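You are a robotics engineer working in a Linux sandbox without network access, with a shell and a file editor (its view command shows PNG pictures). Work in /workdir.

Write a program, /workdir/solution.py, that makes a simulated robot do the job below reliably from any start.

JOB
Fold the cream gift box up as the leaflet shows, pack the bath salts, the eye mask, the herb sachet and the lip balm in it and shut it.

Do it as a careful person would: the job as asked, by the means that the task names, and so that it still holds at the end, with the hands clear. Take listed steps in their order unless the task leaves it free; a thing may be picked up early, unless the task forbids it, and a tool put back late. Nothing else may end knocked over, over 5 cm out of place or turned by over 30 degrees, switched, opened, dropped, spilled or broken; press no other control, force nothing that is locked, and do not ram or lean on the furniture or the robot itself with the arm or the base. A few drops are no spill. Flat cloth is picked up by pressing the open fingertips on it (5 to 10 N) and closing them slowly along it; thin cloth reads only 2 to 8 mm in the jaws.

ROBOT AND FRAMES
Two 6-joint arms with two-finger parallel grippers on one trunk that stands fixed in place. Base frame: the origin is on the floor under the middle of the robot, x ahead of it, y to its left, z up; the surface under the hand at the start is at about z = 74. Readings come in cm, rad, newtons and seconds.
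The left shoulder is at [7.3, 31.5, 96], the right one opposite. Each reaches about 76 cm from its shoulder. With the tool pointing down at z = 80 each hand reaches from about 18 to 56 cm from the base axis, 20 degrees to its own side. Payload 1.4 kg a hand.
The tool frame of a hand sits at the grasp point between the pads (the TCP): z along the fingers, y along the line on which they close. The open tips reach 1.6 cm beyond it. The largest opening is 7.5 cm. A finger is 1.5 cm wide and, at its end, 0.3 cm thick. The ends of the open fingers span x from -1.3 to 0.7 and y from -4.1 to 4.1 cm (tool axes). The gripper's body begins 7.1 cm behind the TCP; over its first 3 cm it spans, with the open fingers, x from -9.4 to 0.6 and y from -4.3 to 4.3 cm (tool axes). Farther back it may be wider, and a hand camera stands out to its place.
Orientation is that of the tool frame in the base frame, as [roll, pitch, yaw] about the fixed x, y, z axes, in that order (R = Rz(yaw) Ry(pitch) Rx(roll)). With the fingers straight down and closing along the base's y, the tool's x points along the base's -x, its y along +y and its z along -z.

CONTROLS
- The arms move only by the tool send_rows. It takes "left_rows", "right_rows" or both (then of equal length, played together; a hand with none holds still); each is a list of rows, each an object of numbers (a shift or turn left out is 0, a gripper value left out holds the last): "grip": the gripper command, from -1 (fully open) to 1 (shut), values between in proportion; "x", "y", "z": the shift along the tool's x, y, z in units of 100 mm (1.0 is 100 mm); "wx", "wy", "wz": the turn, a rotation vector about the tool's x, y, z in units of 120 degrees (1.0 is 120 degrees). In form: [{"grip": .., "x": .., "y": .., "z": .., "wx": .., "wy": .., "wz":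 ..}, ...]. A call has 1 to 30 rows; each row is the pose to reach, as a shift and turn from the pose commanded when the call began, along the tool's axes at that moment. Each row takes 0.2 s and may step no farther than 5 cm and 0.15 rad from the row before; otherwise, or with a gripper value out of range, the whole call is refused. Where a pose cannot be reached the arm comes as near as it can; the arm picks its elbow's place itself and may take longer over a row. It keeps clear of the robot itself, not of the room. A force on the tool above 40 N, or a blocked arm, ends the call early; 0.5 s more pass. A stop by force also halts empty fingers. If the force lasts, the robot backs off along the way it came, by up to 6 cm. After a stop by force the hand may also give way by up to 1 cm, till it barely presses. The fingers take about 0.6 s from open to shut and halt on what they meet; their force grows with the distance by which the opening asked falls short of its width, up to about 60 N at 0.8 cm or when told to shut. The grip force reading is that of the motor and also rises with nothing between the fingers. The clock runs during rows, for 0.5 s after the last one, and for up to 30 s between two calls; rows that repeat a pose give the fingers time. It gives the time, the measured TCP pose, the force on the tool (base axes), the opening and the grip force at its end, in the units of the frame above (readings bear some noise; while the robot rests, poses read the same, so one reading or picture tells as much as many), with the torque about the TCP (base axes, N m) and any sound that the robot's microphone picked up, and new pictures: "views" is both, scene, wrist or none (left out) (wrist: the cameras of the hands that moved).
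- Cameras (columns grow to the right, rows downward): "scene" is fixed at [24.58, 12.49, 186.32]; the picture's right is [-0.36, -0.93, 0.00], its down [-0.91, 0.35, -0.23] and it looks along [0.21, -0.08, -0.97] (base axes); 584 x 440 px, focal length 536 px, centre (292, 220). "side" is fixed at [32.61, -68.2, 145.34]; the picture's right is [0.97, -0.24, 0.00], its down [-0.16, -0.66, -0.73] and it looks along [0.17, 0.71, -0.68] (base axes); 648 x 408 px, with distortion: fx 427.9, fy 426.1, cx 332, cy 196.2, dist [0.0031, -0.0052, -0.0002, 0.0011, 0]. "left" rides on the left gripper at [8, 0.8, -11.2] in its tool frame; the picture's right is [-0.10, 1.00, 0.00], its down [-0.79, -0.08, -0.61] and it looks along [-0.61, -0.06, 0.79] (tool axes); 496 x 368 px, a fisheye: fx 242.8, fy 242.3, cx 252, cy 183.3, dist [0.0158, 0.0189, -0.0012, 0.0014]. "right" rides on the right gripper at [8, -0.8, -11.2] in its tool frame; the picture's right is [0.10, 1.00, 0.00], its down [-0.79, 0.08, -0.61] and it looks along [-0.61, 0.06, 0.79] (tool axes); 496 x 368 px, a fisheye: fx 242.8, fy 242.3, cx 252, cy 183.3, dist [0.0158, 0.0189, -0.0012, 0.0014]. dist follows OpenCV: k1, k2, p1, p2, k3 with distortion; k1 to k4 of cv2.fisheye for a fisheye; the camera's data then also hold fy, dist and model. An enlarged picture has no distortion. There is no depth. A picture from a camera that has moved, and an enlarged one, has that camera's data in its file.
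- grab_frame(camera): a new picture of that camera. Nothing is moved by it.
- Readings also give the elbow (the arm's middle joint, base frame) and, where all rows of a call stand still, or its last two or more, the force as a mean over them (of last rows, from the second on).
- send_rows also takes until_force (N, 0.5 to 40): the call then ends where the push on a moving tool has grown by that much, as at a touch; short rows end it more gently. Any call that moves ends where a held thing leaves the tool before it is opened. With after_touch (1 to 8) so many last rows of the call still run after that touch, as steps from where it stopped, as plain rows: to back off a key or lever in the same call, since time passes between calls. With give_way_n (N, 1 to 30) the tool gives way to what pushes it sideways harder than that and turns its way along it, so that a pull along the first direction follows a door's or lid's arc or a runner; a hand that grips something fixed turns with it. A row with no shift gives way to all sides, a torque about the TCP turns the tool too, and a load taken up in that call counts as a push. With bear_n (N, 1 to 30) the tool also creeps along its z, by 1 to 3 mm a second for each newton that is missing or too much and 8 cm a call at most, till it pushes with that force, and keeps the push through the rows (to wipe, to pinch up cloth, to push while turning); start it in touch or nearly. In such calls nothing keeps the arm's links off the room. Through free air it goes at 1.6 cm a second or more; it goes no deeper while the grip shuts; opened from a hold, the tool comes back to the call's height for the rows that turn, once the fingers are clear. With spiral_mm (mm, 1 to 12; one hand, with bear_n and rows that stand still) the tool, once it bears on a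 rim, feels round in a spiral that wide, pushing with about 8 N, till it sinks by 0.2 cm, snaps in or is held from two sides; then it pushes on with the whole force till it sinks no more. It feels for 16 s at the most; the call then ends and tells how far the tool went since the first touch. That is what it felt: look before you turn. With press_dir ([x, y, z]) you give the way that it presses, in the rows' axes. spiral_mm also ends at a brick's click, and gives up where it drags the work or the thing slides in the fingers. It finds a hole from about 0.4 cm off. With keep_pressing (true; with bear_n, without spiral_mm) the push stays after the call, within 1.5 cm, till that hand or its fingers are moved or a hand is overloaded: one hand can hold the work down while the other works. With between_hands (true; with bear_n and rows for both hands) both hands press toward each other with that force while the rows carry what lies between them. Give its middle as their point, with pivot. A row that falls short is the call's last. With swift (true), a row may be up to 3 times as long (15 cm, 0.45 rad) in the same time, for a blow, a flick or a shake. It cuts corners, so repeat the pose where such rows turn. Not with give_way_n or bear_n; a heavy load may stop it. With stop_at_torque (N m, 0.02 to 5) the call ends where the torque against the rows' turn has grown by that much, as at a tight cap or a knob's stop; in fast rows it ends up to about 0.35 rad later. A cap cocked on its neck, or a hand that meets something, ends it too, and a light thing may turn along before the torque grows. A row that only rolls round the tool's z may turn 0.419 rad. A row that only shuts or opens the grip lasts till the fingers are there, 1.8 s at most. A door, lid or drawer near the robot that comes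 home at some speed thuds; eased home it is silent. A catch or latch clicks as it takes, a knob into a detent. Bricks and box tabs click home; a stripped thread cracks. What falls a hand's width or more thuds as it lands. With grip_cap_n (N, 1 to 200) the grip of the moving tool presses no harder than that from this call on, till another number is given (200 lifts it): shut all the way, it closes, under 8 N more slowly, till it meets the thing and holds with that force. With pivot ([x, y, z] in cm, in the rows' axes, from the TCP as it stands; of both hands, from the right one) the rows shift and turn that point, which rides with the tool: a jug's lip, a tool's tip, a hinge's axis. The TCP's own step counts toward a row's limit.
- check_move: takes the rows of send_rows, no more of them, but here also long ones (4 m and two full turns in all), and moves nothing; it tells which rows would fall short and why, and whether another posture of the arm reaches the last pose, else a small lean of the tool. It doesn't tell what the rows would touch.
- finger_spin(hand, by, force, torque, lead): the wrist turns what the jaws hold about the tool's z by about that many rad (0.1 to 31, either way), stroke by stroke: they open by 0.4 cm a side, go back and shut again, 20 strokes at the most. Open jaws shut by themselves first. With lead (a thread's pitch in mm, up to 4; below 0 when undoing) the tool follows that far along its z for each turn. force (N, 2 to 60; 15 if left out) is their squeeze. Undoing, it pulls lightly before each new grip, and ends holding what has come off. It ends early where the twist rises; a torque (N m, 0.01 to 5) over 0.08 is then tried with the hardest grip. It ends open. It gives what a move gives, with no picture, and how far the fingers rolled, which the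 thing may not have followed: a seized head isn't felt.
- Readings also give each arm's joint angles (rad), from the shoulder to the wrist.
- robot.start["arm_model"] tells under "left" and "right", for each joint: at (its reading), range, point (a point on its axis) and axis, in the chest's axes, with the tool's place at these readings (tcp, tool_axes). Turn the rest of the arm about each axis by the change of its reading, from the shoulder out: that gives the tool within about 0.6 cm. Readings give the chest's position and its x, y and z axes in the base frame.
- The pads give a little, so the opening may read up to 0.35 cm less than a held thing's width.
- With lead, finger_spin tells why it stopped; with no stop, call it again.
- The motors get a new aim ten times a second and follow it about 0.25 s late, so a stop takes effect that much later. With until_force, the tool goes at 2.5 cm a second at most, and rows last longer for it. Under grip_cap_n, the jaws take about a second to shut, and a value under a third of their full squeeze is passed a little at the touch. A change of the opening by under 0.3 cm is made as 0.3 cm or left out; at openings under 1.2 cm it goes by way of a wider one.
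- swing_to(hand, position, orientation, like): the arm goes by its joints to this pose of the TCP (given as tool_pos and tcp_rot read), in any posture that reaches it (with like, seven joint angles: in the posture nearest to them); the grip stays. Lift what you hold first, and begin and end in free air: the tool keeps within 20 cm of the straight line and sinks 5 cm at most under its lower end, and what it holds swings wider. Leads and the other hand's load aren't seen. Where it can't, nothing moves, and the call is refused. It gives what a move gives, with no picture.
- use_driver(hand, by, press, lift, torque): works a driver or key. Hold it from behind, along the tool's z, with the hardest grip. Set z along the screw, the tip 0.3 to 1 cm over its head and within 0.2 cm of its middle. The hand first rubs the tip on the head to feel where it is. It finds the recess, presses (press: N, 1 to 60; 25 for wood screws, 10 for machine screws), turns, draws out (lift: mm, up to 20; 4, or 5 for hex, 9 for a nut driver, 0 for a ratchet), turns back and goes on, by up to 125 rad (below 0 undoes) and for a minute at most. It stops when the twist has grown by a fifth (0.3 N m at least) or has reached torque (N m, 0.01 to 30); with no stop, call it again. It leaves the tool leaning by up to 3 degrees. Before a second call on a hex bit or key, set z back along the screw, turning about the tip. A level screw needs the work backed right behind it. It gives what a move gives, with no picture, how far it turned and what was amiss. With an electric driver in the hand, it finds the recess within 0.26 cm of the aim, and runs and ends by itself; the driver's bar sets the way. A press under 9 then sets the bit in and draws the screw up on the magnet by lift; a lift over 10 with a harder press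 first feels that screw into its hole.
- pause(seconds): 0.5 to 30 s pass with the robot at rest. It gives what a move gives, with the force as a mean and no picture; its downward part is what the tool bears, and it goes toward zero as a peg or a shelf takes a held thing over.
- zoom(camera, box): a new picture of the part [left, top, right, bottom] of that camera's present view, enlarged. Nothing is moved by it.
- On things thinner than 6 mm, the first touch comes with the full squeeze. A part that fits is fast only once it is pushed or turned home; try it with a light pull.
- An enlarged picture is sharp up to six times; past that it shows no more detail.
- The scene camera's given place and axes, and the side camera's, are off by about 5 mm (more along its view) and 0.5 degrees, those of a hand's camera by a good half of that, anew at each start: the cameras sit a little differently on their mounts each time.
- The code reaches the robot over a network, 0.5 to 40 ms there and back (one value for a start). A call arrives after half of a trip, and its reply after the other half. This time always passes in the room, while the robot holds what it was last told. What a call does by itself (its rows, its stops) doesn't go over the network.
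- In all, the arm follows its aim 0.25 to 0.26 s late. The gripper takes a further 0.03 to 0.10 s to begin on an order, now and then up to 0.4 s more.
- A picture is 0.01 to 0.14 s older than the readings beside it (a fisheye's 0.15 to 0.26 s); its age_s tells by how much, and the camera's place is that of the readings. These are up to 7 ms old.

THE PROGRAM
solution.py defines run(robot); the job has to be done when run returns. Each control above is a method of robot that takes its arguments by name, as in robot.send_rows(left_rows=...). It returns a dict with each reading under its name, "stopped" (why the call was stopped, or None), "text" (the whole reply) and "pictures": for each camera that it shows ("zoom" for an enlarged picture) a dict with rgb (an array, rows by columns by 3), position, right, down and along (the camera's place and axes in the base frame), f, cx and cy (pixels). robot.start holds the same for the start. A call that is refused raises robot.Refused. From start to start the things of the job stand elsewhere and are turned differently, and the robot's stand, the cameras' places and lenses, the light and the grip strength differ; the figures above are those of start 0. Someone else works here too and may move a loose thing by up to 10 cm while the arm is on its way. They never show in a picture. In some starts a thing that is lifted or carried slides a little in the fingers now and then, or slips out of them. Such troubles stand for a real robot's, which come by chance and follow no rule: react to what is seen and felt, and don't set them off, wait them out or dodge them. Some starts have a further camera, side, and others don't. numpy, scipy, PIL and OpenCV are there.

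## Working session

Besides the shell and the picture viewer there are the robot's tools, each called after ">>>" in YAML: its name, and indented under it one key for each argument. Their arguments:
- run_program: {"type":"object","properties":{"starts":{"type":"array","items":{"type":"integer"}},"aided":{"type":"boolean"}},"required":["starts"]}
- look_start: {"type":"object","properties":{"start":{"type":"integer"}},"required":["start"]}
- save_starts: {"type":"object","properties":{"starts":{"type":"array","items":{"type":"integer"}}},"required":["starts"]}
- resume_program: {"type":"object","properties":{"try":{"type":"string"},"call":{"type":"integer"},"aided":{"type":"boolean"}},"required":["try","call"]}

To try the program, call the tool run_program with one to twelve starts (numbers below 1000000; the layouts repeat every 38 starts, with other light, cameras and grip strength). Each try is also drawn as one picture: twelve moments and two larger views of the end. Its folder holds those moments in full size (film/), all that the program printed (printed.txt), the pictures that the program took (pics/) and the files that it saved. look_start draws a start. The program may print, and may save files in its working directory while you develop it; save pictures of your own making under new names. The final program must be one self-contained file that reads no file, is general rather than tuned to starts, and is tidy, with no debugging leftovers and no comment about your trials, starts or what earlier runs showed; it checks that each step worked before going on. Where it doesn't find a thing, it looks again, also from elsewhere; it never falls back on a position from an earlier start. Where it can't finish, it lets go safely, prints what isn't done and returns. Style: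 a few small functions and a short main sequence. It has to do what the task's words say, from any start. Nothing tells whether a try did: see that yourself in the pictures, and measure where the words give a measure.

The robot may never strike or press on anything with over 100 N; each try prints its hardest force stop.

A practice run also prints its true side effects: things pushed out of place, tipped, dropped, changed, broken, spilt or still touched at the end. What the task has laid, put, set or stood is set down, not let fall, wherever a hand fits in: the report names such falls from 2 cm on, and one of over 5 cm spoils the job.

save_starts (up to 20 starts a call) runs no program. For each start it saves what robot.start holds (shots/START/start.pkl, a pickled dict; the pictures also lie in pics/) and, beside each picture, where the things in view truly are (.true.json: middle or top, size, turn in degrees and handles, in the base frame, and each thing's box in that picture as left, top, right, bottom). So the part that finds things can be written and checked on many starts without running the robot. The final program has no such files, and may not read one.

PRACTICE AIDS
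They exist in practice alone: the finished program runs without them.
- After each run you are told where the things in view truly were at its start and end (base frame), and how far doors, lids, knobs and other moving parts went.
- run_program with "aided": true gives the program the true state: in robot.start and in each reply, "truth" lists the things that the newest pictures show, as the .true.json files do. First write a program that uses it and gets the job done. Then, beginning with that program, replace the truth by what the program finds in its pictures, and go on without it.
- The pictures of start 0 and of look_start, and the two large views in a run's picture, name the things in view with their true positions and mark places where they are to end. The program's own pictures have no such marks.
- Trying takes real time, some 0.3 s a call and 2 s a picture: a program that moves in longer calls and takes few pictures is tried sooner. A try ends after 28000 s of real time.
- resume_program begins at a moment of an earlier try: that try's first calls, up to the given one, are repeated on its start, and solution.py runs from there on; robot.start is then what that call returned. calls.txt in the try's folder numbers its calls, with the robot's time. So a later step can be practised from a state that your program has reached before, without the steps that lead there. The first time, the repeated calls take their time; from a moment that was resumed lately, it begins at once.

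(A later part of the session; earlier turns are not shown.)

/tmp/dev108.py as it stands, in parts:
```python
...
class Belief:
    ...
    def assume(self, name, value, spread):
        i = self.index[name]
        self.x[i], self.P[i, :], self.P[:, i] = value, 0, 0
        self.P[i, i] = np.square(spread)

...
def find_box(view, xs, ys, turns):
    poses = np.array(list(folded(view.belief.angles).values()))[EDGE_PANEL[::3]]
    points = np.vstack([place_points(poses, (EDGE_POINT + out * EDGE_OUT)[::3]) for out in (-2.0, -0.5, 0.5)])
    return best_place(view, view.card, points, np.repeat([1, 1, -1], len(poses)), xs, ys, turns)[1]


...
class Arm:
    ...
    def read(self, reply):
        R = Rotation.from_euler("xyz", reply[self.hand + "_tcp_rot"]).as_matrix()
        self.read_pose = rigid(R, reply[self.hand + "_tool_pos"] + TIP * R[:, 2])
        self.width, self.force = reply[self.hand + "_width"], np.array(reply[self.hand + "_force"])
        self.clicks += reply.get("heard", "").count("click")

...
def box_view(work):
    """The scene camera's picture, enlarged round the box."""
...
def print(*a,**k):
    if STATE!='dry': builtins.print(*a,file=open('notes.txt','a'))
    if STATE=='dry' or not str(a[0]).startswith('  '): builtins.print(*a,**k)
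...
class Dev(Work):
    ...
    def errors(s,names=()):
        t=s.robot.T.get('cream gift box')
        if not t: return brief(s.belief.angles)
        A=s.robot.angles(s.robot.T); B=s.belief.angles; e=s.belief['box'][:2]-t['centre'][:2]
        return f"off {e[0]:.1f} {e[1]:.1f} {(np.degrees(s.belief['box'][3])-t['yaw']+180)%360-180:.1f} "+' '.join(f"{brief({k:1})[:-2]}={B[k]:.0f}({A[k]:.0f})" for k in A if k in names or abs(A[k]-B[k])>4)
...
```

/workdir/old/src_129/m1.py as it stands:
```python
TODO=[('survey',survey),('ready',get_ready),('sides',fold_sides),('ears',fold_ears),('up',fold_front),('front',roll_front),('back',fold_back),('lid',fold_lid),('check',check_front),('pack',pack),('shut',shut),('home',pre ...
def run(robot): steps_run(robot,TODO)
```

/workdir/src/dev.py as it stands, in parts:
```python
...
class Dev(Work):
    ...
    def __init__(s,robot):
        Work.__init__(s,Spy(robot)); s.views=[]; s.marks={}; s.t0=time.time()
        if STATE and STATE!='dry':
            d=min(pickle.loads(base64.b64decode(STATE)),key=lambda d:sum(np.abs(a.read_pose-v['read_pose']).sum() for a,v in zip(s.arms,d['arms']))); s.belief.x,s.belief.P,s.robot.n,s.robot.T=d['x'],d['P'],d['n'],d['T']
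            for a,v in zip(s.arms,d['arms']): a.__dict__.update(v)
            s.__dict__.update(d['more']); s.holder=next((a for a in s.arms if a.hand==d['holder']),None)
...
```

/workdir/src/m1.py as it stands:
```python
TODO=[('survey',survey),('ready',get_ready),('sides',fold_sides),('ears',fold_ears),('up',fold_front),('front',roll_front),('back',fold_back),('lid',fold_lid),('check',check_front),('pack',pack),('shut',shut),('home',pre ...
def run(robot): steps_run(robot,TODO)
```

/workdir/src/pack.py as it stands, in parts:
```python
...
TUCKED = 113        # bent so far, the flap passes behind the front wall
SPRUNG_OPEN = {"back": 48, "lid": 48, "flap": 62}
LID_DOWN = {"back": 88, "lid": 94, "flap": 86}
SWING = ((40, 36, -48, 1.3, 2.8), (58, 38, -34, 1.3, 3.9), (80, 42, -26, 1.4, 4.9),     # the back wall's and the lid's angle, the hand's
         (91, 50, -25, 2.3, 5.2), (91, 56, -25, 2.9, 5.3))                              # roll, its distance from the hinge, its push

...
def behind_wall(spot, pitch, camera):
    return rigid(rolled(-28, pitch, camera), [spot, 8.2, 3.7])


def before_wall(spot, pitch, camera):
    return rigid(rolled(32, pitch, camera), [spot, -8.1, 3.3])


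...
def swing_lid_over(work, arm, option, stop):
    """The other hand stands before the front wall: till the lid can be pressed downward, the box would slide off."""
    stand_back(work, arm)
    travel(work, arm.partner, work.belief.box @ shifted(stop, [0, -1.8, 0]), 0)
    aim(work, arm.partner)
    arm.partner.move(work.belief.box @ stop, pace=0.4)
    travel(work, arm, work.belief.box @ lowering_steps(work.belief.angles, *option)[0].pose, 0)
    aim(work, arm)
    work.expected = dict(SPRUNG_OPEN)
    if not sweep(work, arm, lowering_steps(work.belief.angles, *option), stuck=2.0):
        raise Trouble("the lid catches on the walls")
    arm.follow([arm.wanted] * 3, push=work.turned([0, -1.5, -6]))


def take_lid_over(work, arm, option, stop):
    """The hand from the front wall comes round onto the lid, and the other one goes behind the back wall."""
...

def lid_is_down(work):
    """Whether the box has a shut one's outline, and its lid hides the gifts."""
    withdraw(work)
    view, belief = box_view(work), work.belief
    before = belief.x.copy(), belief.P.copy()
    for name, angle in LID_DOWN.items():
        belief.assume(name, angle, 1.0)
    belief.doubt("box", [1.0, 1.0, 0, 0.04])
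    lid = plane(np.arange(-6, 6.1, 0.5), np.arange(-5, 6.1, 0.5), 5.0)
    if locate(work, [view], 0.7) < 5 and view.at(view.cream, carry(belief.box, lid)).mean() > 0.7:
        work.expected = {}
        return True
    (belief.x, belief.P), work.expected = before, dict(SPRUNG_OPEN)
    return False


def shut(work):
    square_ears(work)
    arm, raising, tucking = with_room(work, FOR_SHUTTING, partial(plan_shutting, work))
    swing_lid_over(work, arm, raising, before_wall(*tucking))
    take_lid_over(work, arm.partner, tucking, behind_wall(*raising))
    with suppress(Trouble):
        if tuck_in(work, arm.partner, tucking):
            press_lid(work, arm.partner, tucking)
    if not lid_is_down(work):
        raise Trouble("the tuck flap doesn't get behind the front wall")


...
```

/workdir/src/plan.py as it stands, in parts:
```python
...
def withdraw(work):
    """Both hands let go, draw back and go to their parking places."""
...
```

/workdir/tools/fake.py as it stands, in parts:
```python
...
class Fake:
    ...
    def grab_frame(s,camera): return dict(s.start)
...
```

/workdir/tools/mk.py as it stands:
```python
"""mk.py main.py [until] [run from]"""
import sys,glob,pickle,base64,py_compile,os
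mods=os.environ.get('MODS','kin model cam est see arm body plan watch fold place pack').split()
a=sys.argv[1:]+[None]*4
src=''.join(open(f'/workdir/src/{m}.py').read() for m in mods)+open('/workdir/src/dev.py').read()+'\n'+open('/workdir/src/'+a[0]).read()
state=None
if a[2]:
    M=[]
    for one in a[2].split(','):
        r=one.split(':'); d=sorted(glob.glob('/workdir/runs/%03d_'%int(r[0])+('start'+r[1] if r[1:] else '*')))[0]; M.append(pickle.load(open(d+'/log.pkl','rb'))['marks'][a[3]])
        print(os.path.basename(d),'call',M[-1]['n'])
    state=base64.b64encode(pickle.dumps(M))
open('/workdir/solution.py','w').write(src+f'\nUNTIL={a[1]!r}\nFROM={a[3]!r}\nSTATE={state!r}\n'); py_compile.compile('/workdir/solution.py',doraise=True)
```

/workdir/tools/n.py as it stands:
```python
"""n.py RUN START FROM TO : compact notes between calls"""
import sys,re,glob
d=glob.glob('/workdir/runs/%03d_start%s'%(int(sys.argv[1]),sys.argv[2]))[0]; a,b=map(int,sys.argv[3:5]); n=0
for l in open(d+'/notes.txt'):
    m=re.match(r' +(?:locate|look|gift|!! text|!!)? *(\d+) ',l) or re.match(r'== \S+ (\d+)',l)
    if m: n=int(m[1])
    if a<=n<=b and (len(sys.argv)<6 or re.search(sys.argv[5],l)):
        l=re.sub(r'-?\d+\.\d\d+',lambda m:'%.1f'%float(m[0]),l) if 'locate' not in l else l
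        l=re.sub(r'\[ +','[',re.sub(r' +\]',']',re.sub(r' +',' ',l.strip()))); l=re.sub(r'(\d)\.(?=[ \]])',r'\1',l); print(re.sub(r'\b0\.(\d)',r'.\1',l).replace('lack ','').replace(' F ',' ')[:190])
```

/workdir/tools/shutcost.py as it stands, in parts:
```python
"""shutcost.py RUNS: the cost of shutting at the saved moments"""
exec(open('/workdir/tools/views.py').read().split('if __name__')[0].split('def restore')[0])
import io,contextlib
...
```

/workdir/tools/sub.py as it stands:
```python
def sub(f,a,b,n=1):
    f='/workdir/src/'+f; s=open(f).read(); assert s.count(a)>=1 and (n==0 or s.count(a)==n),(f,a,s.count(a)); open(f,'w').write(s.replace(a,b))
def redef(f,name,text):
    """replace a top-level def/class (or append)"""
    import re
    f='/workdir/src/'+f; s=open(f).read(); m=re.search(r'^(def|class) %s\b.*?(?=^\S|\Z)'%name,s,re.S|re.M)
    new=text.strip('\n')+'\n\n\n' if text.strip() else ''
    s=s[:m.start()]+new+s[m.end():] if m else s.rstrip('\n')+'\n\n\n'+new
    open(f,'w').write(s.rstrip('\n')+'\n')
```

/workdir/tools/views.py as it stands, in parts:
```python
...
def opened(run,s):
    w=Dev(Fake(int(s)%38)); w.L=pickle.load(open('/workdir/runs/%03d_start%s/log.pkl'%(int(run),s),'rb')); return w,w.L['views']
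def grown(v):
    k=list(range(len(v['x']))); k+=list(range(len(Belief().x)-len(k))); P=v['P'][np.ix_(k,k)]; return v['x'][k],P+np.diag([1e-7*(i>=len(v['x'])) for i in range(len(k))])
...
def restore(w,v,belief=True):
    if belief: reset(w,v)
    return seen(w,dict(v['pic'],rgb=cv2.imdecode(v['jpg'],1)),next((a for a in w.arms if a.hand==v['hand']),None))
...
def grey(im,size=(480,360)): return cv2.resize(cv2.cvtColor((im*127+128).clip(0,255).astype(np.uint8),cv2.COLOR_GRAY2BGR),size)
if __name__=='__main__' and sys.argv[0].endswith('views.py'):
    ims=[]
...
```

```bash
cd /workdir && python3 - <<'E'
exec(open('/workdir/tools/sub.py').read())
sub('pack.py','''SPRUNG_OPEN = {"back": 48, "lid": 48, "flap": 62}
LID_DOWN = {"back": 88, "lid": 94, "flap": 86}
''','''LID_DOWN = {"back": 88, "lid": 94, "flap": 86}
SPRUNG_OPEN = ((14, 34, 62), (30, 40, 62), (48, 48, 62), (86, 80, 80))
''')
sub('pack.py','''    work.expected = dict(SPRUNG_OPEN)
''','')
sub('pack.py','''    (belief.x, belief.P), work.expected = before, dict(SPRUNG_OPEN)
''','''    find_sprung_open(work, before)
''')
sub('pack.py','''def lid_is_down(work):''','''def find_sprung_open(work, before):
    """A lid that is let go springs back more or less far, and the box may have slid since it was last known."""
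    withdraw(work)
    belief, near, fits = work.belief, np.arange(-12, 13, 2), []
    belief.x, belief.P = map(np.copy, before)
    view, (x, y, _, yaw) = box_view(work), belief["box"]
    for angles in SPRUNG_OPEN:
        belief.x, belief.P = map(np.copy, before)
        for name, angle in zip(LID_DOWN, angles):
            belief.assume(name, angle, 8.0)
        belief.assume("box", find_box(view, x + near, y + near, np.degrees(yaw) + range(-30, 31, 10)), [1.0, 1.0, 0.05, 0.06])
        fits.append((fit_box(view), belief.x, belief.P))
    _, belief.x, belief.P = max(fits, key=lambda fit: fit[0])
    work.expected = {name: belief.angles[name] for name in LID_DOWN}


def lid_is_down(work):''')
sub('pack.py','''    swing_lid_over(work, arm, raising, before_wall(*tucking))
    take_lid_over(work, arm.partner, tucking, behind_wall(*raising))
''','''    before = work.belief.x.copy(), work.belief.P.copy()
    try:
        swing_lid_over(work, arm, raising, before_wall(*tucking))
        take_lid_over(work, arm.partner, tucking, behind_wall(*raising))
    except Trouble:
        find_sprung_open(work, before)
        raise
''')
E
sed -n 12,20p tools/views.py | cut -c1-220
cat > /tmp/t.py <<'E'
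exec(open('/workdir/tools/views.py').read().split('if __name__')[0])
import io,contextlib
_fb=fit_box
for run,s in ((130,2015),(104,393),(102,397),(99,71),(107,518)):
  try:
    w,V=opened(run,s); P=open(f'/workdir/runs/{run:03d}_start{s}/printed.txt').read(); n0=w.L['marks']['pack']['n'] if 'pack' in w.L['marks'] else 0
    V=[v for v in V if v['n']>n0]; first=V[0]; done=0
    for v in V[3:]:
        if v['hand'] or any(abs(a['read_pose'][1,3])<35 for a in v['arms']) or v['n']<done+30: continue
        view=restore(w,v); done=v['n']; box_view=lambda w:view; withdraw=lambda w:None; sh=[]
        fit_box=lambda view:(sh.append(_fb(view)),sh[-1])[1]
        t=time.time(); find_sprung_open(w,grown(first)); print(run,s,v['n'],np.round(sh,2),w.errors(('back','lid')),round(time.time()-t,1))
  except Exception as e: print(run,s,'ERR',repr(e))
E
python3 /tmp/t.py 2>&1 | cut -c1-200
```

```text
def restore(w,v,belief=True):
    if belief: reset(w,v)
    return seen(w,dict(v['pic'],rgb=cv2.imdecode(v['jpg'],1)),next((a for a in w.arms if a.hand==v['hand']),None))
def draw(view,size=(480,360)):
    im=view.pic['rgb'][...,::-1].copy(); P=panel_poses(view.belief); pts=place_points(P[EDGE_PANEL],EDGE_POINT)
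    vis=first_hits(P,view.camera()[:3,3],place_points(P[EDGE_PANEL],EDGE_POINT+.15*EDGE_OUT))>.98
    for u,s in zip(view.pixels(pts)[vis],view.shows(pts)[vis]): cv2.circle(im,tuple(int(round(x)) for x in np.clip(u,-99,999)),1,(0,0,255) if s else (255,80,0),-1)
    return cv2.resize(im,size)
def grey(im,size=(480,360)): return cv2.resize(cv2.cvtColor((im*127+128).clip(0,255).astype(np.uint8),cv2.COLOR_GRAY2BGR),size)
130 2015 803 [0.97 0.98 0.71 0.48] off 0.3 -0.1 -0.4 b=33(28) lid=34(39) bE-=75(82) 1.0
130 2015 845 [0.98 0.98 0.71 0.54] off 0.3 -0.1 -0.4 b=32(28) lid=36(39) bE-=75(82) 1.0
104 393 871 [0.46 0.   0.99 0.85] off -1.1 -0.9 -0.6 top=77(84) b=52(51) inner=102(95) wing+=95(88) lid=50(51) bE-=80(86) 0.9
104 393 932 [0.53 0.8  0.99 0.88] off -1.2 -0.9 -0.7 top=77(84) b=52(51) inner=102(95) wing+=95(87) lid=50(51) flap=64(72) bE-=80(86) 1.0
104 393 996 [0.53 0.8  0.99 0.9 ] off -1.1 -0.8 -0.1 top=77(84) b=51(50) inner=102(95) wing+=95(87) lid=50(50) flap=65(76) bE-=80(86) 0.9
102 397 810 [0.56 0.54 0.23 0.96] off 0.3 -0.0 -0.6 b=86(87) bE+=83(90) bE-=83(89) lid=85(90) flap=75(89) 1.0
102 397 859 [0.55 0.53 0.75 0.99] off 0.3 -0.1 -0.7 fE-=86(90) b=86(88) bE+=83(89) bE-=83(89) lid=85(95) flap=74(85) 1.0
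102 397 891 [0.67 0.23 0.2  0.99] off 0.1 -0.0 -0.6 fE-=86(90) b=86(88) bE+=83(89) bE-=84(89) lid=82(95) flap=76(85) 1.0
99 71 756 [0.5  0.49 0.99 0.44] off -0.1 -0.0 0.1 b=52(52) bE-=79(86) lid=52(51) flap=60(52) 0.9
99 71 827 [0.5  0.5  0.98 0.57] off -0.0 -0.1 -0.4 b=52(52) bE-=79(86) lid=52(52) flap=60(56) 0.9
99 71 902 [0.56 0.57 0.98 0.51] off -0.1 -0.1 -0.4 b=49(49) bE-=79(86) lid=52(52) flap=61(55) 0.9
99 71 976 [0.97 0.66 0.95 0.52] off -0.1 -0.1 -0.1 b=39(39) bE-=79(85) lid=43(43) flap=56(39) 0.9
107 518 866 [0.72 0.71 0.96 0.97] off -0.9 0.3 0.6 bE+=82(88) b=54(51) lid=80(46) top=77(83) inner=102(96) flap=80(65) 0.9
107 518 930 [0.68 0.08 0.06 0.96] off -0.9 0.3 0.2 bE+=82(90) b=87(88) lid=83(95) top=77(83) inner=102(96) flap=80(85) bE-=82(90) 0.9
```

```bash
cd /workdir && python3 - <<'E'
exec(open('/workdir/tools/sub.py').read())
sub('pack.py','SPRUNG_OPEN = ((14, 34, 62), (30, 40, 62), (48, 48, 62), (86, 80, 80))','SPRUNG_OPEN = ((48, 48, 62), (30, 40, 62), (14, 34, 62), (86, 80, 80))                  # the likeliest first')
sub('pack.py','fits.append((fit_box(view), belief.x, belief.P))','fits.append((fit_box(view) - 0.02 * len(fits), belief.x, belief.P))')
E
python3 tools/mk.py m1.py home 130:2015 pack
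```

```text
130_start2015 call 744
```

>>> resume_program:
  try: "130_start2015"
  call: 744
  aided: true

```text
start 2015: the program ran to its end; ended at 1442 s after 93 calls; force stops 0; side effects: none; picture: runs/131_start2015/film.png
truly, at the start (base frame, cm): cream gift box middle [46.4, -1.6, 74.1], turned 158.0 degrees; bath salts middle [39.4, 26.1, 76.2], turned -96.0 degrees; cream gift box inside top [46.3, -1.7, 74.3], turned 158.0 degrees; eye mask middle [46.9, 24.5, 76.1], turned -101.0 degrees; herb sachet middle [61.9, 22.1, 76.1], turned -102.0 degrees; lip balm middle [54.5, 23.7, 76.2], turned -95.0 degrees; cream gift box right back ear middle [32.2, -7.0, 74.1], turned to 0.0 degrees (shut 90.0, open 0.0); cream gift box right side middle [36.1, 2.6, 74.1], turned to 0.0 degrees (shut 90.0, open 0.0); cream gift box right lid wing middle [29.4, -16.9, 74.1], turned to 0.0 degrees (shut 90.0, open 0.0); cream gift box right front ear middle [40.0, 12.3, 74.1], turned to -0.0 degrees (shut 90.0, open 0.0); gift board middle [50.7, 24.3, 74.6], turned -99.0 degrees; cream gift box back wall middle [42.5, -11.2, 74.1], turned to -0.0 degrees (shut 90.0, open 0.0); cream gift box lid middle [38.8, -20.4, 74.1], turned to 0.0 degrees (shut 90.0, open 0.0); cream gift box inner wall middle [52.3, 13.2, 74.1], turned to 0.0 degrees (shut 90.0, open 0.0); cream gift box wall top middle [51.3, 10.6, 74.1], turned to -0.0 degrees (shut 90.0, open 0.0); cream gift box front wall middle [50.2, 8.0, 74.1], turned to -0.0 degrees (shut 90.0, open 0.0)
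truly, at the end (base frame, cm): cream gift box middle [42.0, -8.2, 74.1], turned 144.0 degrees; bath salts middle [42.9, -12.8, 75.3], turned -37.0 degrees; cream gift box inside top [41.9, -8.4, 74.3], turned 144.0 degrees; eye mask middle [40.5, -3.4, 75.2], turned -36.0 degrees; herb sachet middle [46.7, -8.0, 75.2], turned 143.0 degrees; lip balm middle [37.1, -8.7, 75.3], turned 143.0 degrees; cream gift box left back ear middle [42.2, -17.9, 76.6], turned to 89.4 degrees (shut 90.0, open 0.0); cream gift box back wall middle [37.2, -14.7, 76.6], turned to 87.6 degrees (shut 90.0, open 0.0); cream gift box right back ear middle [32.7, -10.9, 76.6], turned to 89.4 degrees (shut 90.0, open 0.0); gift board middle [50.7, 24.3, 74.6], turned -99.0 degrees; cream gift box lid middle [41.5, -8.8, 78.7], turned to 95.0 degrees (shut 90.0, open 0.0); cream gift box left lid wing middle [48.3, -13.5, 76.8], turned to 87.9 degrees (shut 90.0, open 0.0); cream gift box left side middle [48.9, -13.3, 76.6], turned to 89.7 degrees (shut 90.0, open 0.0); cream gift box right lid wing middle [35.0, -3.8, 76.8], turned to 89.2 degrees (shut 90.0, open 0.0); cream gift box right side middle [35.0, -3.1, 76.6], turned to 89.7 degrees (shut 90.0, open 0.0)
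truly, parts that move: cream gift box right back ear turns from 90 (shut) to 0 (open) degrees: 0 at the start, -4.9 to 132.5 on the way, 89.4 at the end; cream gift box right side turns from 90 (shut) to 0 (open) degrees: 0 at the start, 0 to 136.9 on the way, 89.7 at the end; cream gift box right lid wing turns from 90 (shut) to 0 (open) degrees: 0 at the start, 0 to 154.3 on the way, 89.2 at the end; cream gift box right front ear turns from 90 (shut) to 0 (open) degrees: -0 at the start, -4.9 to 151.2 on the way, 89.6 at the end; cream gift box back wall turns from 90 (shut) to 0 (open) degrees: -0 at the start, -1.7 to 90.5 on the way, 87.6 at the end; cream gift box lid turns from 90 (shut) to 0 (open) degrees: 0 at the start, -0.7 to 95 on the way, 95 at the end; cream gift box inner wall turns from 90 (shut) to 0 (open) degrees: 0 at the start, 0 to 122.3 on the way, 101.6 at the end; cream gift box wall top turns from 90 (shut) to 0 (open) degrees: -0 at the start, -0.3 to 81.8 on the way, 77.4 at the end
== shut 825 t=1413
== home 837 t=1442
```

```bash
cd /workdir; python3 tools/n.py 131 2015 750 792 | cut -c1-120 | head -44
```

```text
locate 752 [.96, .92] moved .0 left [.01 -.19 .05] off .2 -.1 .1 b=18(12) lid=23(31) flap=71(60)
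locate 756 [.96, .72, .96, .72] moved .1 right [.03 -.09 .1] off .2 -.2 .1 b=18(12) lid=24(31) flap=70(60)
757 18>12 24>31 [-2.2 25.7 10.1] [.2 -.1 .2] [0 0 0]
758 18>12 24>32 [-1.9 22.8 10.7] [-.1 .1 -.2] [0 .2 .4]
759 19>16 27>32 [-2.0 21.8 11.2] [-.0 .0 -.1] [-0 -.1 .4]
760 20>17 31>35 [-2.0 20.8 11.9] [.0 -.0 -.1] [-0 -.1 .5]
761 21>17 34>40 [-1.9 19.8 12.3] [-.1 -.0 -.1] [-0 -.4 .5]
762 23>18 38>45 [-2.0 18.7 12.7] [-.0 -.0 -.1] [-0 -.4 .6]
763 24>18 41>48 [-1.8 17.9 12.8] [-.2 -.2 .1] [0 -.5 .7]
764 25>18 41>51 [-1.8 16.1 10.0] [-.2 -.0 0] [0 -.4 1.5]
765 26>20 41>54 [-1.7 14.5 6.9] [-.3 -.0 .1] [0 -.3 1.6]
766 28>21 40>54 [-1.9 13.3 4.0] [-.1 -.2 -.0] [0 -0 1.7]
767 31>21 39>53 [-2.0 13.0 4.3] [.0 -.1 -.2] [0 -.2 2.4]
768 34>22 38>52 [-2.2 12.9 4.4] [.2 -.2 -.1] [0 -.7 2.8]
769 37>23 37>52 [-2.2 12.6 4.5] [.2 -.1 -.1] [-0 -.9 3.5]
770 40>24 36>55 [-2.2 12.3 4.6] [.2 -.1 -.1] [0 -1 3.9]
771 44>26 36>56 [-2.2 12.1 4.8] [.2 -.3 -.1] [0 -1.1 4.2]
772 47>30 37>56 [-2.2 11.9 5.1] [.2 -.3 -.1] [0 -1 4.8]
773 51>50 37>45 [-2.4 10.5 6.1] [.4 .7 -.9] [0 -.9 5.4]
774 54>50 38>44 [-2.4 10.5 5.7] [.4 .4 -.3] [0 -2.7 5.3]
775 58>51 38>44 [-2.4 10.4 5.7] [.4 .1 -.1] [-0 -2.7 5.3]
776 62>55 39>44 [-2.4 10 6.0] [.4 .2 -.2] [-0 -2.3 5.3]
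777 65>58 39>44 [-2.4 9.8 6.1] [.4 .0 -.1] [0 -2.2 5.3]
778 69>60 40>44 [-2.2 9.7 5.7] [.2 -.2 .4] [0 -2 5.4]
779 73>68 41>44 [-2.1 8.9 6.1] [.1 .1 .1] [-0 -.3 5.6]
780 76>72 41>44 [-2.1 8.5 6.2] [.1 .1 .1] [-0 -.1 5.5]
781 80>77 42>44 [-2.0 8.1 6.3] [.0 .1 -.0] [0 0 5.5]
782 84>81 45>44 [-2.0 7.6 6.3] [.1 -.1 .1] [0 -.1 5.5]
783 87>89 47>44 [-2 6.8 6.4] [-0 .0 .2] [0 .3 5.4]
784 91>90 50>47 [-2.0 6.7 6.3] [-.0 -.5 .3] [0 .6 5.4]
785 91>90 53>47 [-1.9 6.6 6.3] [-.1 -.8 .4] [0 1.9 5.4]
786 91>90 56>53 [-1.9 6.2 6.5] [-.1 -.7 .3] [-0 3.6 5.5]
791 87>90 68>62 90>61 [-1.9 -5.5 10.5] [-.1 -.2 -.0] [2.4 -3.9 1.5]
```

```bash
cd /workdir && cp -r src old/src_131; cat > solution.py <<'E'
def run(robot):
    s = robot.start
    print({k: v for k, v in s.items() if k in ("heard", "stopped", "left_width", "left_finger_force", "left_force", "left_tool_pos", "left_tcp_rot")})
    print(s["text"][:300])
    r = robot.grab_frame(camera="left")
    print([t for t in r["truth"] if "sachet" in t["name"]])
E
grep -i -l crack runs/1[0-2]*/printed.txt | tr '\n' ' '; for d in $(grep -i -l crack runs/1[12]*/printed.txt | head -6); do echo $d; grep -i -B2 -A1 -m1 crack $d | cut -c1-170; done
```

```text
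runs/111_start536/printed.txt runs/114_start536/printed.txt runs/118_start536/printed.txt runs/121_start536/printed.txt runs/111_start536/printed.txt
16 1134.6 [61.31, 30.46, 77.09] 3.98 13.2 None None [[61.5, 29.7, 76.1]]
18 1138.6 [61.27, 30.45, 77.05] 3.95 14.0 None None [[61.6, 29.7, 76.1]]
20 1142.5 [61.28, 30.4, 77.09] 3.87 15.9 crack None [[61.5, 29.7, 76.1]]
runs/114_start536/printed.txt
still 1109.4 [61.23, 30.39, 77.08] 4.29 4.7 None None [([61.5, 29.6, 76.1], 0)]
lift 1110.5 [61.06, 30.42, 77.2] 4.29 5.0 None None [([61.3, 29.6, 76.2], 0)]
lift 1112.2 [61.07, 30.38, 77.82] 3.95 7.2 crack None [([61.3, 29.6, 76.4], 0)]
lift 1113.3 [61.22, 30.43, 78.54] 3.93 6.7 None None [([61.5, 29.6, 77.2], 0)]
runs/118_start536/printed.txt
5.5 3 [3.9 4.  4.4 4.8 5.2 5.4 5.5] []
dent 3.9 5.5 3.9 5.5 crack crack
runs/121_start536/printed.txt
[61.15, 30.41, 77.08] [61.09, 30.41, 77.59]
5.5 7 [4.1 4.4 5.4 5.8 6.  7.7 8.4]
dent 6.79 3.7000000000000455 3.9 6.1 crack
```

>>> resume_program:
  try: "129_start2010"
  call: 761
  aided: true

```text
start 2010: the program ran to its end; ended at 1339 s after 1 calls; force stops 0; side effects: gift sachet broken; gift sachet is still touched; picture: runs/132_start2010/film.png
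truly, at the start (base frame, cm): cream gift box middle [43.6, -20.3, 74.1], turned 176.0 degrees; bath salts middle [54.1, 27.1, 76.2], turned 138.0 degrees; cream gift box inside top [43.5, -20.4, 74.3], turned 176.0 degrees; eye mask middle [48.4, 22.0, 76.1], turned 133.0 degrees; herb sachet middle [37.6, 11.3, 76.1], turned 132.0 degrees; lip balm middle [43.3, 16.4, 76.2], turned 139.0 degrees; cream gift box right front ear middle [33.3, -9.0, 74.1], turned to -0.0 degrees (shut 90.0, open 0.0); gift board middle [46.0, 19.0, 74.6], turned 135.0 degrees; cream gift box right side middle [32.5, -19.4, 74.1], turned to 0.0 degrees (shut 90.0, open 0.0); cream gift box wall top middle [44.5, -7.1, 74.1], turned to -0.0 degrees (shut 90.0, open 0.0); cream gift box inner wall middle [44.7, -4.4, 74.1], turned to 0.0 degrees (shut 90.0, open 0.0); cream gift box front wall middle [44.3, -9.9, 74.1], turned to -0.0 degrees (shut 90.0, open 0.0); cream gift box right back ear middle [31.7, -29.7, 74.1], turned to 0.0 degrees (shut 90.0, open 0.0); cream gift box left front ear middle [55.4, -10.6, 74.1], turned to -0.0 degrees (shut 90.0, open 0.0); cream gift box back wall middle [42.8, -30.6, 74.1], turned to -0.0 degrees (shut 90.0, open 0.0); cream gift box left side middle [54.6, -21.1, 74.1], turned to 0.0 degrees (shut 90.0, open 0.0)
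truly, at the end (base frame, cm): cream gift box middle [41.0, -9.3, 74.1], turned 139.0 degrees; bath salts middle [45.6, -9.1, 75.3], turned 139.0 degrees; cream gift box inside top [40.9, -9.4, 74.3], turned 139.0 degrees; eye mask middle [40.3, -4.8, 76.2], turned 136.0 degrees; herb sachet middle [37.6, 11.2, 76.1], turned 132.0 degrees; lip balm middle [43.3, 16.3, 76.2], turned 139.0 degrees; gift board middle [46.0, 19.0, 74.6], turned 135.0 degrees; cream gift box right front ear middle [41.6, 0.2, 76.7], turned to 89.9 degrees (shut 90.0, open 0.0); cream gift box right side middle [34.4, -3.6, 76.6], turned to 88.7 degrees (shut 90.0, open 0.0); cream gift box lid flap middle [25.9, -26.7, 87.4], turned to 58.3 degrees (shut 90.0, open 0.0); cream gift box front wall middle [46.2, -3.3, 76.6], turned to 89.5 degrees (shut 90.0, open 0.0); cream gift box inner wall middle [45.7, -3.8, 76.7], turned to 96.7 degrees (shut 90.0, open 0.0); cream gift box wall top middle [46.0, -3.5, 79.1], turned to 82.3 degrees (shut 90.0, open 0.0); cream gift box left lid wing middle [36.1, -27.5, 81.9], turned to 88.7 degrees (shut 90.0, open 0.0); cream gift box left front ear middle [50.3, -7.3, 76.7], turned to 89.9 degrees (shut 90.0, open 0.0); cream gift box right back ear middle [31.4, -11.2, 76.7], turned to 86.6 degrees (shut 90.0, open 0.0)
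truly, parts that move: cream gift box right front ear turns from 90 (shut) to 0 (open) degrees: -0 at the start, -11.2 to 147.1 on the way, 89.9 at the end; cream gift box right side turns from 90 (shut) to 0 (open) degrees: 0 at the start, 0 to 139.9 on the way, 88.7 at the end; cream gift box wall top turns from 90 (shut) to 0 (open) degrees: -0 at the start, -0.2 to 82.8 on the way, 82.3 at the end; cream gift box inner wall turns from 90 (shut) to 0 (open) degrees: 0 at the start, 0 to 120.5 on the way, 96.7 at the end; cream gift box front wall turns from 90 (shut) to 0 (open) degrees: -0 at the start, -4.6 to 90.6 on the way, 89.5 at the end; cream gift box right back ear turns from 90 (shut) to 0 (open) degrees: 0 at the start, -11.2 to 149.2 on the way, 86.6 at the end; cream gift box left front ear turns from 90 (shut) to 0 (open) degrees: -0 at the start, -5.3 to 141.5 on the way, 89.9 at the end; cream gift box back wall turns from 90 (shut) to 0 (open) degrees: -0 at the start, -1.7 to 78.4 on the way, 13.2 at the end
{'stopped': None, 'left_tool_pos': [36.62, 13.02, 76.25], 'left_tcp_rot': [-3.098, 0.468, 2.325], 'left_force': [-0.5, -0.2, 0.6], 'left_width': 3.84, 'left_finger_force': 16.9, 'heard': 'crack'}
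clock: 1338.5
left_tool_pos: [36.62, 13.02, 76.25]
left_tcp_rot: [-3.098, 0.468, 2.325]
left_force: [-0.5, -0.2, 0.6]
left_mean force: [-0.45, -0.4, 0.59]
left_moment: [-0.04, -0.03, 0.0]
left_width: 3.84
left_finger_force: 16.9
left_joint angles: [0.45, 0.449, 0.0, 2.278, -0.01, 1.367, -0.332]
left
[{'name': 'herb sachet', 'centre': [37.6, 11.2, 76.1], 'size': [6.4, 4.4, 1.8], 'yaw': 132.0, 'tilt': 0, 'foot_top_z': [75.2, 77.0]}]
```

```bash
cd /workdir && for n in 118 119 120 121 122 123 124 125 126; do d=$(ls -d runs/${n}_*); echo "== $d $(wc -l < $d/solution.py)"; cat $d/printed.txt | cut -c1-150 | tail -5; done; for n in 121 124; do d=$(ls -d runs/${n}_*); echo "=== $n"; grep -v "^STATE" $d/solution.py | tail -24 | cut -c1-200; done
```

```text
== runs/118_start536 18
5.5 3 [3.9 4.  4.4 4.8 5.2 5.4 5.5] []
dent 3.9 5.5 3.9 5.5 crack crack
== runs/119_start536 10
4.45:4.91>4.42/0.4 4.43:4.84>4.42/0.1 4.41:4.84>4.45/0.9 4.39:4.76>4.37/2.1 4.37:4.76>4.39/1.0 4.35:4.78>4.39/1.5 4.33:4.71>4.34/3.2 4.31:4.73>4.24/10
== runs/120_start543 20
8 30 [ 5.4  6.   7.   8.7  9.8 10.5 10.6]
5.5 30 [3.4 4.  5.1 6.4 8.1 8.7 9.4]
4.30:4.31/0.8 4.27:4.28/2.7 4.24:4.19/9.0 4.21:4.28/3.8 4.18:4.15/0.1!
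== runs/121_start536 17
[61.15, 30.41, 77.08] [61.09, 30.41, 77.59]
5.5 7 [4.1 4.4 5.4 5.8 6.  7.7 8.4]
dent 6.79 3.7000000000000455 3.9 6.1 crack
== runs/122_start536 20
5.5 0.6 -0.04 -0.05 0.03 -0.08 0.01 0.02 0.01 -0.0 -0.01 -0.03 -0.04 -0.15 0.03 -0.08
5.5 1.5 0.04 0.03 0.01 0.0 0.04 -0.08 -0.09 -0.0 -0.01 0.02 0.01 -0.0 -0.02 -0.13
200 0.35 0.04 0.03 0.01 0.0 -0.01 -0.03 -0.04 0.05 0.04 0.02 0.01 -0.0 -0.02 -0.03
200 0.6 0.04 0.03 0.01 0.0 -0.01 -0.03 -0.04 0.05 0.04 0.02 0.01 -0.0 -0.02 -0.03
200 1.5 0.04 0.03 0.01 0.0 -0.01 -0.03 -0.04 0.05 0.04 0.02 0.01 -0.0 -0.02 -0.03
== runs/123_start535 14
3 25 [2.6 4.  6.3 7.  8.1] [4.26 4.3  4.36]
5 2 [5.7 5.8 5.8 5.9 6. ] [4.25 4.25 4.25]
dent 5.88 2.7000000000000455 4.18 5.7 None
== runs/124_start577 14
3 25 [2.3 4.1 5.6 6.2 7.3] [4.26 4.32 4.41]
5 10 [3.3 6.2 7.5 8.5 8.6] [4.24 4.26 4.28]
dent 5.98 2.599999999999909 4.15 7.5 None
== runs/125_start536 12
6 4.15 4.29/5 4.19/3 4.13/8 4.11/9 4.19/4 4.11/10 4.11/12 4.13/8 4.16/6 4.11/9 4.16/7 4.08/11
8 4.15 4.11/9 4.19/4 4.11/10 4.32/0 4.32/0 4.32/0 4.19/4 4.19/4 4.16/5 4.11/10 4.32/0 4.32/0
10 4.15 4.32/0 4.11/10 4.32/0 4.11/9 4.32/0 4.16/6 4.11/11 4.16/6 4.11/9 4.32/0 4.11/8 4.11/10
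10 4.1 4.11/9 4.08/0! 4.08/0 4.03/0 4.24/0 4.16/0 4.16/0 4.16/0
== runs/126_start577 12
6 4.15 4.25/7 4.12/0! 4.03/0 4.25/0 4.15/0 4.25/0 4.03/0 4.03/0 4.19/0 4.28/0 4.06/0 4.19/0
=== 121
def run(robot):
    import numpy as np
    from scipy.spatial.transform import Rotation
    R=Rotation.from_euler('xyz',robot.start['left_tcp_rot']).as_matrix(); up=R.T@[0.2,0,1]
    rows=lambda hs:[dict(zip('xyz',map(float,up*h/10))) for h in hs]
    g=lambda w:{'grip':float(1-2*w/7.5)}
    print(robot.start['left_tool_pos'],robot.send_rows(left_rows=rows((.4,.8,1.15)))['left_tool_pos'])
    rng=np.random.default_rng(1)
    for cap,n in ((5.5,50),(4,30),(8,50)):
        out=[]
        for k in range(n):
            o=robot.send_rows(left_rows=[g(rng.uniform(6,7))]*2, grip_cap_n=cap)
            r=robot.send_rows(left_rows=[g(0)]*5, grip_cap_n=cap)
            out.append(r['left_finger_force'])
            if r['left_width']+.012*r['left_finger_force']<4.27: break
        print(cap,len(out),np.percentile(out,[0,5,25,50,75,95,100]).round(1))
        if len(out)<n: print('dent',o['left_width'],r['clock']-o['clock'],r['left_width'],r['left_finger_force'],r.get('heard')); return
=== 124
def run(robot):
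    import numpy as np
    g=lambda w:{'grip':float(1-2*w/7.5)}
    rng=np.random.default_rng(2)
    first=None
    for cap,n in ((3,25),(5,40),(8,40),(10,20),(12,20),(14,10),(17,10)):
        out=[];free=[]
        for k in range(n):
            o=robot.send_rows(left_rows=[g(rng.uniform(5.6,6.2))]*2, grip_cap_n=cap)
            r=robot.send_rows(left_rows=[g(0)]*5, grip_cap_n=cap)
            out.append(r['left_finger_force']); free.append(r['left_width']+.012*r['left_finger_force'])
            if free[-1]<4.25: break
        print(cap,len(out),np.percentile(out,[0,25,50,75,100]).round(1),np.percentile(free,[0,50,100]).round(2))
        if free[-1]<4.25: print('dent',o['left_width'],r['clock']-o['clock'],r['left_width'],r['left_finger_force'],r.get('heard')); return
```

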